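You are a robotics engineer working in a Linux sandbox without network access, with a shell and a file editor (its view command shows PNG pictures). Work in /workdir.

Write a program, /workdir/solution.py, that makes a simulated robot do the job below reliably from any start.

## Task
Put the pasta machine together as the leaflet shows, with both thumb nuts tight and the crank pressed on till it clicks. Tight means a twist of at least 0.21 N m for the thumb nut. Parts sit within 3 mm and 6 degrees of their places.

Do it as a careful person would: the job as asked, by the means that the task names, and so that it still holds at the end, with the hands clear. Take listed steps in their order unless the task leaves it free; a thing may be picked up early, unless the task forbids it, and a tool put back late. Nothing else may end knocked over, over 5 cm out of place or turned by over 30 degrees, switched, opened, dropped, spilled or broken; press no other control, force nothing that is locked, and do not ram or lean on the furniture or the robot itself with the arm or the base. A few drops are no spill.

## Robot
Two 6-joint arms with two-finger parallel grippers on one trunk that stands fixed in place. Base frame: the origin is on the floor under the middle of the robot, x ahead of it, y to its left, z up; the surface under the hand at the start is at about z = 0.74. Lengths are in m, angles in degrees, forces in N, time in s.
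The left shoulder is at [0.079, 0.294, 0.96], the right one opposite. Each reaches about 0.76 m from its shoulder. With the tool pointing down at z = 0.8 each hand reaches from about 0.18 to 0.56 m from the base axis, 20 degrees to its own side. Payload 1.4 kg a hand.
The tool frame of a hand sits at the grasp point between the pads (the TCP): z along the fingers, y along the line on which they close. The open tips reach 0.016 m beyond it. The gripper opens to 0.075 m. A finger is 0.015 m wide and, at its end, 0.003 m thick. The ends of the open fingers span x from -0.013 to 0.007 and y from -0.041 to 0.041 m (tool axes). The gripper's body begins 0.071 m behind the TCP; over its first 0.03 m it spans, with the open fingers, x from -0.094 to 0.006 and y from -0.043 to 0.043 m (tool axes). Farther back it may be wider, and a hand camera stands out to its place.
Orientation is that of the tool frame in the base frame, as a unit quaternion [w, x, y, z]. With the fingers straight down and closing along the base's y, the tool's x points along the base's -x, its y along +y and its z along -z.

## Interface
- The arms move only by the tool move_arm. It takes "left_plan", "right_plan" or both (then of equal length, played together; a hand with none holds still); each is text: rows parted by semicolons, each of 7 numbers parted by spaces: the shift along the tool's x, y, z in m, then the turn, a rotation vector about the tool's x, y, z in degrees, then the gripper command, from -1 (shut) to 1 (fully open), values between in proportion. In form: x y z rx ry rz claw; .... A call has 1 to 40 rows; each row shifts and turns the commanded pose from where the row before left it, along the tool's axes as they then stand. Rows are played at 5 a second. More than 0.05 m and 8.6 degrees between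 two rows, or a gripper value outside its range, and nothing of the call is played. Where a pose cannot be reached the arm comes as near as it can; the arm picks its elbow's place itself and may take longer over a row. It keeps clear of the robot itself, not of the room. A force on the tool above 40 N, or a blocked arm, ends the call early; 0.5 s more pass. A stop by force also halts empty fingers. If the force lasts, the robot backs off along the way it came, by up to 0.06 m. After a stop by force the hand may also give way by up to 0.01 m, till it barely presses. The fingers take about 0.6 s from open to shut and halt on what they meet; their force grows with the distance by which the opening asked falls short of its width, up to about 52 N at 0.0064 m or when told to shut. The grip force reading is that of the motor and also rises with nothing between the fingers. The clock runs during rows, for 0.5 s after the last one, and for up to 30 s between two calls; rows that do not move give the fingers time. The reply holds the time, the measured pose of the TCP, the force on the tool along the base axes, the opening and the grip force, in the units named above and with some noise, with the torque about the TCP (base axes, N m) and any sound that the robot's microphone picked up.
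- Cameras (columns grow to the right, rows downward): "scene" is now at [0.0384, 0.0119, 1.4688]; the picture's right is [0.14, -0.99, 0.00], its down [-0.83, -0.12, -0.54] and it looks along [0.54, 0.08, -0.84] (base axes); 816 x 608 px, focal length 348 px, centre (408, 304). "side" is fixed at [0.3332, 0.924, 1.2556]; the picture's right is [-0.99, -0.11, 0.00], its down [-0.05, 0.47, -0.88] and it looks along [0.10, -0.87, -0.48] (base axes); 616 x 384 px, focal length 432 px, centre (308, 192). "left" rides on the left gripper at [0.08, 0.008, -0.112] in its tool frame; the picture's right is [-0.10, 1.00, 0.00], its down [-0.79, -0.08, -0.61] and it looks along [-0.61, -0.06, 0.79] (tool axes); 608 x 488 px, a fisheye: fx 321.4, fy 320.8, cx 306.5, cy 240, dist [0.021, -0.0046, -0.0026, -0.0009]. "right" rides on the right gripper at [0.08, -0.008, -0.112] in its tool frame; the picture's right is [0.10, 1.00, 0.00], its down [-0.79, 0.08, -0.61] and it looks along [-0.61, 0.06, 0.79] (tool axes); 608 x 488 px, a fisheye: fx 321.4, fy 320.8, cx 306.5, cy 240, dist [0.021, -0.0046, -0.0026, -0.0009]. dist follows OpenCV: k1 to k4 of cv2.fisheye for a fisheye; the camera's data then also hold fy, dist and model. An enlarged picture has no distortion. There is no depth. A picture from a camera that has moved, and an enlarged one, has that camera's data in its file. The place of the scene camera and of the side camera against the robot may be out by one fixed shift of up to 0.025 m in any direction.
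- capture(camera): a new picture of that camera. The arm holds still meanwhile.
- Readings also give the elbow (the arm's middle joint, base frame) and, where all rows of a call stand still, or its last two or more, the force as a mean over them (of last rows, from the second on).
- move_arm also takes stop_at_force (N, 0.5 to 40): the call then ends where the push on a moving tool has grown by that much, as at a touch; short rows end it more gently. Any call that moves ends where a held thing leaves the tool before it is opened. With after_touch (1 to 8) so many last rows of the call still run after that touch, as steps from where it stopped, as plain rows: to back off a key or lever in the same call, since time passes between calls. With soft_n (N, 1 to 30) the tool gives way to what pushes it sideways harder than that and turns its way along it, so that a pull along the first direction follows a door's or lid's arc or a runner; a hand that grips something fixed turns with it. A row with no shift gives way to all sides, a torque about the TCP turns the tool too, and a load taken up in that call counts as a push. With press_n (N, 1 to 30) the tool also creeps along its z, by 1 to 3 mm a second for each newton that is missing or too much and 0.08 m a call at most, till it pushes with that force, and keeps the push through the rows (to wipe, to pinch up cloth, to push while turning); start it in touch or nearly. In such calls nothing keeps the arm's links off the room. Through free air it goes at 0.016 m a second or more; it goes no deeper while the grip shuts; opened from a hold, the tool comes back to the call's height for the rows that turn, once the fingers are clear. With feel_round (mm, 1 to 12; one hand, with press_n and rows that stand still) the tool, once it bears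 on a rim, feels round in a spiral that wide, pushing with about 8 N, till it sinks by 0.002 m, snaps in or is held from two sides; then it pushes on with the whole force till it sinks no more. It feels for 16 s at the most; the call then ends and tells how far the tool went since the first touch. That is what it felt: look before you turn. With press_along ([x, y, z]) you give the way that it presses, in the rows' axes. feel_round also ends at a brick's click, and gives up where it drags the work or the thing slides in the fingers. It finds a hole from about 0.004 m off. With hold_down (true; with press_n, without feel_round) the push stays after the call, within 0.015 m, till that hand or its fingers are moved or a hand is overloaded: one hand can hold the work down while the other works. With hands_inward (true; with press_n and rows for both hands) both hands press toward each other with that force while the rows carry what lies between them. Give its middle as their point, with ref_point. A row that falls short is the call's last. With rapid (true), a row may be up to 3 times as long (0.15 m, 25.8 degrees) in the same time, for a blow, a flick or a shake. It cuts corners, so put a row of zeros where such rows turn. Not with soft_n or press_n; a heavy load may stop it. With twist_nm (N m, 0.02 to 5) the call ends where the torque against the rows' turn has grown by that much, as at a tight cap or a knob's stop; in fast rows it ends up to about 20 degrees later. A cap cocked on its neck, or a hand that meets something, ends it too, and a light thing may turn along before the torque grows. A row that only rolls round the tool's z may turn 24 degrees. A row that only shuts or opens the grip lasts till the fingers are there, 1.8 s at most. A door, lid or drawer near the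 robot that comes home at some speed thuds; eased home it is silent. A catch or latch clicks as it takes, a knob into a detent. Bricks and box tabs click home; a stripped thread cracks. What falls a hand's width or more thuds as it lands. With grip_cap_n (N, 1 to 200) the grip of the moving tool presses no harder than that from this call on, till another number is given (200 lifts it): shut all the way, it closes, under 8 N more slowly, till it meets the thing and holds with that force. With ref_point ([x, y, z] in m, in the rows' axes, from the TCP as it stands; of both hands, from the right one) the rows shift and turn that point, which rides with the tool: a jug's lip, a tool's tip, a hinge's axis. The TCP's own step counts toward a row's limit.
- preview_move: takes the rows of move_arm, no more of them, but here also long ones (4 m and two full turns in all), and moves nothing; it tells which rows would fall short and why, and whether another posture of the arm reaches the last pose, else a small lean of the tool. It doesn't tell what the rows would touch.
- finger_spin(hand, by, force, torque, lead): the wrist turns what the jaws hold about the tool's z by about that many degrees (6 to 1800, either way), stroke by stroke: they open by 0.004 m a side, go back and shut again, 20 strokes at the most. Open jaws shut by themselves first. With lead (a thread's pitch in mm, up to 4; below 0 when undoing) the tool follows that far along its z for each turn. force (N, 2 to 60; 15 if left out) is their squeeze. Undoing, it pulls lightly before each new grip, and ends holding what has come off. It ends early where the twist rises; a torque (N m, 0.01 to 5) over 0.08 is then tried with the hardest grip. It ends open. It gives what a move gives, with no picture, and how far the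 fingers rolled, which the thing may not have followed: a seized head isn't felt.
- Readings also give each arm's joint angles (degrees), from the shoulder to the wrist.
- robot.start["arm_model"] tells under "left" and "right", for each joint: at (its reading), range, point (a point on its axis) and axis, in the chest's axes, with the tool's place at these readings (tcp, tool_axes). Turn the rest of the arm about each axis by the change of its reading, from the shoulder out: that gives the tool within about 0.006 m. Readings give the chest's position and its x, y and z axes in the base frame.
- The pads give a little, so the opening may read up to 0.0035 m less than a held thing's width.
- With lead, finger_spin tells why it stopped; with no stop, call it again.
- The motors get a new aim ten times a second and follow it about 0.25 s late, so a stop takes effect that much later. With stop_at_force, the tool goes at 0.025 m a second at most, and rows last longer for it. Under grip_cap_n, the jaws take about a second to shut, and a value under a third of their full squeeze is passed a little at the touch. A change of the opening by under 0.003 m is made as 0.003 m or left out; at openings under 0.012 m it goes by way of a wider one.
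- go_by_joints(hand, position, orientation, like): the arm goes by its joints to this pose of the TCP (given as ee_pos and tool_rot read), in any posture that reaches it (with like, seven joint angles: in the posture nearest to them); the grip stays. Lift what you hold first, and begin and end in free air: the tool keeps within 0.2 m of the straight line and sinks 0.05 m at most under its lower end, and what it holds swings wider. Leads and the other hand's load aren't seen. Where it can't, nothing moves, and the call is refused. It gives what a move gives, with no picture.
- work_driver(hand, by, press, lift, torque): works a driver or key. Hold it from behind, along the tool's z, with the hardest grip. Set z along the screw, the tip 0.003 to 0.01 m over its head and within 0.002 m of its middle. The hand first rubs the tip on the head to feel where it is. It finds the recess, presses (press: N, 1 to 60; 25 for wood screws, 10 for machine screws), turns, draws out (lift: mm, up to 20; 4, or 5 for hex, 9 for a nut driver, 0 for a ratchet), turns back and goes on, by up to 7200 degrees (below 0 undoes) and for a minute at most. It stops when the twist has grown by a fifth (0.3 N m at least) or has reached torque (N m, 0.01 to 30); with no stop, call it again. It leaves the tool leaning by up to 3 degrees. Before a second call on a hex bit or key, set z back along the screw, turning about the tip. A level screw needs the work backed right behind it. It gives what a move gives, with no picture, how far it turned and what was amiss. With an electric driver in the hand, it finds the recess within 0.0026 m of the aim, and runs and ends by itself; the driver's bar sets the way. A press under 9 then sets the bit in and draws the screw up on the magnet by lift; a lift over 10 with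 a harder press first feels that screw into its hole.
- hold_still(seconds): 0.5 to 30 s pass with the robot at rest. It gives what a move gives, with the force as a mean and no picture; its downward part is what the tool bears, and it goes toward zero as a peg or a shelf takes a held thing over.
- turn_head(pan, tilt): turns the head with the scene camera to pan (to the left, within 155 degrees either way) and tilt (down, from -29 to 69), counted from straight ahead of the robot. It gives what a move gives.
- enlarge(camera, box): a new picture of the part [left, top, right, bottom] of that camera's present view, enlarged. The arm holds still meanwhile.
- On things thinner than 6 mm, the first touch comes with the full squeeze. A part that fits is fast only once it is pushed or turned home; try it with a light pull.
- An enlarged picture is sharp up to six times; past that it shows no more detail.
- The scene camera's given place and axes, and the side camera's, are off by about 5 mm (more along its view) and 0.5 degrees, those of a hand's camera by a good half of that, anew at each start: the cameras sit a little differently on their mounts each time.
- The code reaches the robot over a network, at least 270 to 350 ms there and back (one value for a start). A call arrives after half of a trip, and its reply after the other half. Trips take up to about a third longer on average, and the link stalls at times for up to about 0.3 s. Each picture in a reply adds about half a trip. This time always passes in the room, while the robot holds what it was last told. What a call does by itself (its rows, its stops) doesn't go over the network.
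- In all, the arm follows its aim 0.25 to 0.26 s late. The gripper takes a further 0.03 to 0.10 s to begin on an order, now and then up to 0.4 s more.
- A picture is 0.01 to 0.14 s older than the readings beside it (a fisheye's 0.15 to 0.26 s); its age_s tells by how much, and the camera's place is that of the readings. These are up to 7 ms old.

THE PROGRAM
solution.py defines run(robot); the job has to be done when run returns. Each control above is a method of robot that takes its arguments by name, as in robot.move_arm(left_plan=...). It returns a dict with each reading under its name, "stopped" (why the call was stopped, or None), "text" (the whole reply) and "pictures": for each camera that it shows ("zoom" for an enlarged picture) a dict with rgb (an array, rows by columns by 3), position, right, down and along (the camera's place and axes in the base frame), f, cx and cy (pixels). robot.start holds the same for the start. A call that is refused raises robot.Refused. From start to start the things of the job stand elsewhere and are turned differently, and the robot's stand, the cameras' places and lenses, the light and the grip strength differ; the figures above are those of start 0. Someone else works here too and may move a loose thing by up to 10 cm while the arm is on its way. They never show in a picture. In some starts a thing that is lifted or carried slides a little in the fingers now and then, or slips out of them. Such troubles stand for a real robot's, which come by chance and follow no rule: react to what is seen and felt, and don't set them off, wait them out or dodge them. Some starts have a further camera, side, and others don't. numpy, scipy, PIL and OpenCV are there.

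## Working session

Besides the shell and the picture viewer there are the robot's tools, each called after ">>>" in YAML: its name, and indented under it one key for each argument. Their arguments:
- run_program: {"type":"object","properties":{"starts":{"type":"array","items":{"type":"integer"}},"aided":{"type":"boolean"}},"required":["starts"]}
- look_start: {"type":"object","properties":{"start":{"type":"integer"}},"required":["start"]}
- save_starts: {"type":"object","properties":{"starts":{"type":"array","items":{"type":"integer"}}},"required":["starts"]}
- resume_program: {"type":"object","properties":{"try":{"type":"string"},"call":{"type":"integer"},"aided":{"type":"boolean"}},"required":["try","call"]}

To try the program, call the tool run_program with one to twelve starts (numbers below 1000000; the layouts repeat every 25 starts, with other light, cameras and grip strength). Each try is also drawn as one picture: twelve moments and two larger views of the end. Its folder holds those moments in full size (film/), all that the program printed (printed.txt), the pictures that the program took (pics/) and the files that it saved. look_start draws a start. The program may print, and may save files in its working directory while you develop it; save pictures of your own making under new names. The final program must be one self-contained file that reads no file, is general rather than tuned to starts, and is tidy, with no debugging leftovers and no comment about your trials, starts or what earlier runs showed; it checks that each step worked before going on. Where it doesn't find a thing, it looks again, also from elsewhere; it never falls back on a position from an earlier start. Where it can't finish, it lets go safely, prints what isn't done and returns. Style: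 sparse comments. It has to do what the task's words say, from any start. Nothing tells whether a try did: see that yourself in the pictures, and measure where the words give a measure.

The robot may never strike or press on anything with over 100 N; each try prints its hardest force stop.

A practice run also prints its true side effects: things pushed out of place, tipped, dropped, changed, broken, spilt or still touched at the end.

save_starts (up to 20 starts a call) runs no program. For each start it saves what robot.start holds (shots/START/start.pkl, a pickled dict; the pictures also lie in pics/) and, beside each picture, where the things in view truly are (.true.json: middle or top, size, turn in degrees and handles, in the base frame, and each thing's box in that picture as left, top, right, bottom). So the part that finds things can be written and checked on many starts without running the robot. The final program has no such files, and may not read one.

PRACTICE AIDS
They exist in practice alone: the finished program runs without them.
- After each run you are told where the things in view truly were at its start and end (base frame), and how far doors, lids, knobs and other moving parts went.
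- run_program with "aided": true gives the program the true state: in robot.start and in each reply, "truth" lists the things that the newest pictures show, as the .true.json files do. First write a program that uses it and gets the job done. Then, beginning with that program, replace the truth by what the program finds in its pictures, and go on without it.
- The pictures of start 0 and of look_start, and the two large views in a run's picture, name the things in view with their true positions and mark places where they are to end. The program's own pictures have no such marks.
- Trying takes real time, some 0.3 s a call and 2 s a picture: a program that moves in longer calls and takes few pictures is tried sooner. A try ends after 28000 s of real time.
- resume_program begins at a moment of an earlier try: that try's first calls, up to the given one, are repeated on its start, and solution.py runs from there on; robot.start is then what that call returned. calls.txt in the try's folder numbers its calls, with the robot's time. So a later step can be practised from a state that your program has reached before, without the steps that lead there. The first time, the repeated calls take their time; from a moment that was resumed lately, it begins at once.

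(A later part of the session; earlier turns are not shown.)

```bash
cd /workdir; wc -l src/*.py
```

```text
   101 src/00_math.py
   196 src/10_shape.py
   117 src/15_parts.py
   286 src/20_vision.py
   188 src/25_search.py
    71 src/30_kin.py
    70 src/35_hand.py
   222 src/40_arm.py
   237 src/50_scene.py
    90 src/60_grips.py
   283 src/65_plan.py
   130 src/67_stand.py
   228 src/70_moves.py
   279 src/75_hands.py
   353 src/80_fit.py
   157 src/90_job.py
  3008 total
```

```bash
cd /workdir; cat src/15_parts.py src/60_grips.py
```

```text
# ---------------------------------------------------------------- the machine's parts (mm)

SIDES = (-1, 1)
PLATES, MID_Y, SLOTS = (-51.2, 81.2), -18.5, (-54.5, 17.5)
PLATE_TOP, STUD_TOP, LOW_AXLE, HIGH_AXLE, THROW = 132.5, 166, 79.8, 110.4, 52.2


def frame_shape():
    solids = [Box((-115, 115), (-93.5, 93.5), (0, 12), RED, 2), Box((-30.3, 60.3), (-90.7, -74.5), (12, 12.2), WHITE, 0)]
    for x in PLATES:
        xs = (x - 6, x + 6)
        solids += [Box(xs, MID_Y + np.array([-60, 60]), (11, 73.3), RED, 0.6),
                   Rod(2, (x, MID_Y), (PLATE_TOP, STUD_TOP), 3, STEEL)]
        solids += [Box(xs, MID_Y + np.array(ys), (72.3, PLATE_TOP), RED)
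                   for ys in ((-60, -42.4), (-29.6, 29.6), (42.4, 60))]
    for s in SIDES:
        post, dowel = (15 + 35 * s, 78), (-104.6, MID_Y + 40 * s)
        solids += [Rod(2, post, (12, 82), 7, STEEL), Rod(2, post, (82, 92), 3.8, STEEL),
                   Rod(2, dowel, (12, 23.3), 4, STEEL, (True, False)), Rod(2, dowel, (23.3, 24.8), (4, 2.5), STEEL)]
    return Shape(solids)


def roller_shape(material, end=90.6, *extra):
    return Shape([Rod(0, (0, 0), (-59, 59), 15.2, material), Rod(0, (0, 0), (-90.6, end), 6, STEEL), *extra])


def bore(k, centre, span, radius):
    return Rod(k, centre, (span[0] - 0.05, span[1] + 0.05), radius, HOLE)


SHAPES = {
    "frame": frame_shape(),
    "grooved roller": roller_shape(BRASS),
    "smooth roller": roller_shape(STEEL),
    "drive roller": roller_shape(STEEL, 81.6, Rod(0, (0, 0), (81.6, 103.5), 5.7, BLACK)),
    "gear": Shape([Rod(0, (0, 0), (-7, 7), 15.53, CREAM), bore(0, (0, 0), (-7, 7), 7.3)], 0.4),
    "block": Shape([Box((-9.5, 9.5), (-11, 11), (0, 12), BRASS, 0.5),
                    Box((-5.75, 5.75), (-5.9, 5.9), (-16.5, 0), BRASS, 0.5),
                    *(Box((6.6 * s, 9.6 * s), (-11, 11), (-4.8, 0), BRASS, 0.5) for s in SIDES)]),
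    "keeper": Shape([Box((-13.5, 13.5), (-52.8, 52.8), (0, 10), BLACK), bore(2, (0, 0), (0, 10), 3.66),
                     *(Box((10.3 * s, 13.5 * s), (-52.8, 52.8), (-4, 0), BLACK, 0.5) for s in SIDES)]),
    "nut": Shape([Rod(2, (0, 0), (4.8, 16.8), 13.6, STEEL), Rod(2, (0, 0), (0, 4.8), 7.7, STEEL, (True, False)),
                  bore(2, (0, 0), (0, 16.8), 3.1)], 0.25),
    "feed table": Shape([Box((-56.1, 56.1), (-24.1, 24.1), (0, 12), WOOD),
                         *(bore(2, (35 * s, 0), (0, 12), 4.4) for s in SIDES)]),
    "guard": Shape([Box((0, 4), (-62.6, 62.6), (0, 121), RED), Box((0, 24.7), (-62.6, 62.6), (117, 121), RED),
                    Box((-22.6, 0), (-62.6, 62.6), (0, 6), RED), Box((0.3, 16.8), (-6.8, 6.8), (121, 143.4), BLACK, 2),
                    *(Box((0, 24.7), (58.6 * s, 62.6 * s), (0, 121), RED) for s in SIDES),
                    *(bore(2, (-12.8, 40 * s), (0, 6), 4.8) for s in SIDES)]),
    "crank": Shape([Rod(0, (0, 0), (0, 20.9), 10.9, STEEL), bore(0, (0, 0), (0, 2), 7.9),
                    Box((20.9, 25.3), (-11, 11), (-THROW - 2, 2), STEEL, 0.5),
                    Box((20.9, 25.3), (-3, 3), (-THROW - 10, 10), STEEL, 0.5),
                    *(Rod(0, (3 * s, z), (20.9, 25.3), 8, STEEL) for z in (2, -THROW - 2) for s in SIDES),
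                    Rod(0, (0, -THROW), (25.3, 30.3), (7.6, 10.7), BLACK, (False, False)),
                    Rod(0, (0, -THROW), (30.3, 64.8), 10.7, BLACK, (False, False)),
                    Rod(0, (0, -THROW), (64.8, 68.8), (10.7, 7.6), BLACK, (False, True))]),
    "mat": Shape([Box((-170, 170), (-135, 135), (0, 9), MAT, 1)], 1),
    "leaflet": Shape([Box((0, 3), (-210, 210), (0, 300), WHITE)], 2),
    "stand": Shape([Box((-80, 162), (-432, 432), (795, 859), OTHER), Rod(2, (0, 0), (600, 795), 75, OTHER)], berth=9),
}


class Kind:
    """A sort of part: its colour, the ways it can lie, and the turns that leave it looking the same."""

    def __init__(self, name, colour, rests, axis=Z, order=1, flips=None):
        self.name, self.shape, self.colour, self.rests = name, SHAPES[name], colour, rests
        self.axis, self.round = axis, order > 2
        self.girth = np.sort(self.shape.hi - self.shape.lo)[1 if name != "crank" else 0]
        self.lift = 4.8 * MM * ("roller" in name) + 8 * MM * (name == "feed table")
        self.least = 0.19 if "roller" in name or name == "crank" else 0.27
        self.turns = [turn(axis, 360 * i / order) for i in range(order)]
        if flips is not None:
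            self.turns += [turn(flips, 180) @ S for S in self.turns]
        self.turns = np.array(self.turns)

    def attitudes(self, step):
        """The distinct ways to lie on a table, turned about the vertical by steps."""
        for rest in self.rests:
            up = rest[2, :3]
            alike = sum(angle(S[:3, :3] @ up, up) < 1 for S in self.turns)
            for yaw in np.arange(0, 360 / alike, step):
                yield turn(Z, yaw) @ rest

    def slants(self, count):
        """Ways to lie propped up on an edge or on another thing."""
        random = np.random.default_rng(2)
        for i in range(count):
            yaw, side, tilt = random.uniform((0, 0, 10), (360, 360, 50))
            yield turn(Z, yaw) @ turn(X, tilt) @ turn(Z, side) @ self.rests[i % len(self.rests)]

    def nearest(self, M, like):
        """Of the poses that look the same as M, the one nearest to a given one."""
        options = M @ self.turns
        M = options[np.argmax((options[:, :3, :3] * like[:3, :3]).sum((1, 2)))]
        if self.round:
            M = pose(swing(like[:3, :3] @ self.axis, M[:3, :3] @ self.axis) @ like, M[:3, 3])
        return M


UPRIGHT = np.eye(4)
KINDS = {kind.name: kind for kind in (
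    Kind("frame", RED, [UPRIGHT]),
    Kind("leaflet", WHITE, [turn(Y, 29)]),
    Kind("guard", RED, [UPRIGHT, turn(Y, 90), turn(Y, -100)]),
    Kind("grooved roller", BRASS, [UPRIGHT], X, 24, Z),
    Kind("feed table", WOOD, [UPRIGHT], Z, 2),
    Kind("drive roller", STEEL, [UPRIGHT], X, 24),
    Kind("smooth roller", STEEL, [UPRIGHT], X, 24, Z),
    Kind("keeper", BLACK, [UPRIGHT], Z, 2),
    Kind("crank", STEEL, [turn(X, 90), turn(X, -90)]),
    Kind("block", BRASS, [UPRIGHT, turn(Y, 90), turn(X, 90), turn(X, 180)], Z, 2),
    Kind("gear", CREAM, [UPRIGHT, turn(Y, 90)], X, 24, Z),
    Kind("nut", STEEL, [UPRIGHT, turn(X, 90), turn(X, 180)], Z, 24),
)}
WEIGHTS = {"guard": 1.0, "grooved roller": 2.0, "feed table": 0.5, "drive roller": 2.0, "smooth roller": 2.0,
           "keeper": 0.5, "crank": 0.5, "block": 0.3, "gear": 0.1, "nut": 0.2}
# ---------------------------------------------------------------- ways to hold a part, and its seats

TAKE_GAP, FREE_GAP = 10 * MM, 6 * MM


def grips_at(point, closing, width, leans, depths, cost=0.0, both=False, aside=0, down=-Z):
    """Tool poses round a point (mm) that come from above, leaning about the line on which they close."""
    for y, lean, (depth, extra) in itertools.product((closing, -closing)[:1 + both], leans, depths.items()):
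        z = turn(y, lean)[:3, :3] @ down
        R = np.c_[np.cross(y, z), y, z]
        yield pose(R, (np.array(point) - R @ (aside, 0, depth)) * MM), width * MM, cost + extra


def grip_options(name):
    leans, round_leans = range(-45, 46, 15), range(0, 360, 15)
    if "roller" in name:
        return [grips_at((s, 0, 0), Y, 30.4, leans, {6: 0, 11: 0.4}, (s / 20) ** 2, name == "drive roller")
                for s in range(-32, 33, 8)]
    if name == "gear":
        return [grips_at((0, 0, 0), Y, 31, range(-90, 91, 15), {11: 0, 8: 0.3}, aside=aside, cost=cost)
                for aside, cost in ((2, 0), (-1, 0.5))]
    if name == "block":
        depths = {9: 0, 12: 0.2, 14: 0.8}
        return [grips_at((0, 0, 6), Y, 22, round_leans, depths), grips_at((0, 0, 5), X, 19, round_leans, depths, 0.5)]
    if name == "keeper":
        return [grips_at((0, s, 4), X, 27, leans, {11: 0, 13: 0.5}, abs(s) / 30) for s in range(-36, 37, 12)]
    if name == "nut":
        return [grips_at((0, 0, 10.8), Y, 27, round_leans, {10: 0, 13: 0.5})]
    if name == "feed table":
        return [grips_at((s, 0, 6), Y, 48.2, leans, {10: 0, 13: 0.5}, abs(s) / 30) for s in range(-40, 41, 20)]
    if name == "guard":
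        return [*(grips_at((9, 0, 133), closing, width, range(-60, 61, 15), {8: 0, 11: 0.5}, both=True)
                  for closing, width in ((Y, 13.4), (X, 17))),
                *(grips_at((-13, y, 3), Z, 6, range(-30, 31, 15), {8: 2}, abs(y) / 30, True, down=X) for y in (-52, -22, 0, 22, 52)),
                *(grips_at((15, 60.6 * s, z), Y, 4, range(-45, 46, 15), {10: 4}, abs(z - 60) / 30, True, down=-X)
                  for s in SIDES for z in (20, 60, 95))]
    return [((turn(X, side, np.array([0, 0, -THROW * MM])) @ G, width, cost)
             for side in (-90, 90) for G, width, cost in grips_at((s, 0, -THROW), Y, 21.4, leans, {8: 0}, abs(s - 42) / 10, True))
            for s in (36, 42, 48)]


class Grips:
    """All grips of a kind, as tool poses in the part's axes."""

    def __init__(self, kind):
        tools, widths, costs = map(np.array, zip(*itertools.chain(*grip_options(kind.name))))
        free = clearance(tools, widths + 3 * MM, widths + TAKE_GAP, kind.shape.skin(2 * MM)) > 0.5 * MM
        self.tools, self.widths, self.costs = tools[free], widths[free], costs[free]


GRIPS = {name: Grips(KINDS[name]) for name in PARTS}


class Seat:
    """A place in the frame. The part comes from the direction way, first can touch at the distance entry,
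    and at the distance stop goes on only by turning or pressing."""

    def __init__(self, name, label, place, way, entry, stop=0.0):
        self.kind, self.label, self.pose = KINDS[name], label, shift(np.array(place) * MM)
        self.way, self.entry, self.stop = way, entry * MM, stop * MM
        self.side_step = -0.025 * X * (name == "guard")
        self.run_up = way * (self.entry + 0.014) + 6 * MM * Z + self.side_step
        self.part, self.fast = None, False
        self.turns = spin(0, np.arange(0, 360, 15)) if name == "crank" else self.kind.turns

    def back(self, distance):
        return shift(self.way * distance) @ self.pose

    def holds(self, M, place):
        """Whether a part that is seen at M has gone home to its place."""
        away = apply(M, self.kind.shape.corners) - apply(place, self.kind.shape.corners)
        proud, tilt = away @ self.way, angle(M[:3, :3] @ self.way, place[:3, :3] @ self.way)
        return proud.mean() + proud.max() < 5 * MM and norm(np.cross(away.mean(0), self.way)) < 4.5 * MM and tilt < 4


def leaflet_steps():
    """The seats in the leaflet's order; within a step the order is free."""
    slots, plates = list(zip(("front", "back"), SLOTS)), list(zip(("gear side", "crank side"), PLATES))
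    steps = []
    for level, z, names in (("lower", LOW_AXLE, ("grooved roller", "drive roller")),
                            ("upper", HIGH_AXLE, ("grooved roller", "smooth roller"))):
        steps.append([Seat(name, f"{level} {slot} roller", (15, y, z), Z, PLATE_TOP + 15.2 - z)
                      for name, (slot, y) in zip(names, slots)])
        steps.append([Seat("gear", f"{level} {slot} gear", (-64.7, y, z), -X, 18) for slot, y in slots])
    return steps + [
        [Seat("block", f"{slot} {side} block", (x, y, 134), Z, 15) for side, x in plates for slot, y in slots],
        [Seat("keeper", f"{side} keeper", (x, MID_Y, 146), Z, 20) for side, x in plates],
        [Seat("nut", f"{side} nut", (x, MID_Y, 155.6), Z, 10, 6) for side, x in plates],
        [Seat("feed table", "feed table", (15, 78, 82), Z, 10), Seat("guard", "guard", (-91.8, MID_Y, 12), Z, 12.8)],
        [Seat("crank", "crank", (99, SLOTS[1], LOW_AXLE), X, 19.5, 7.5)]]
```

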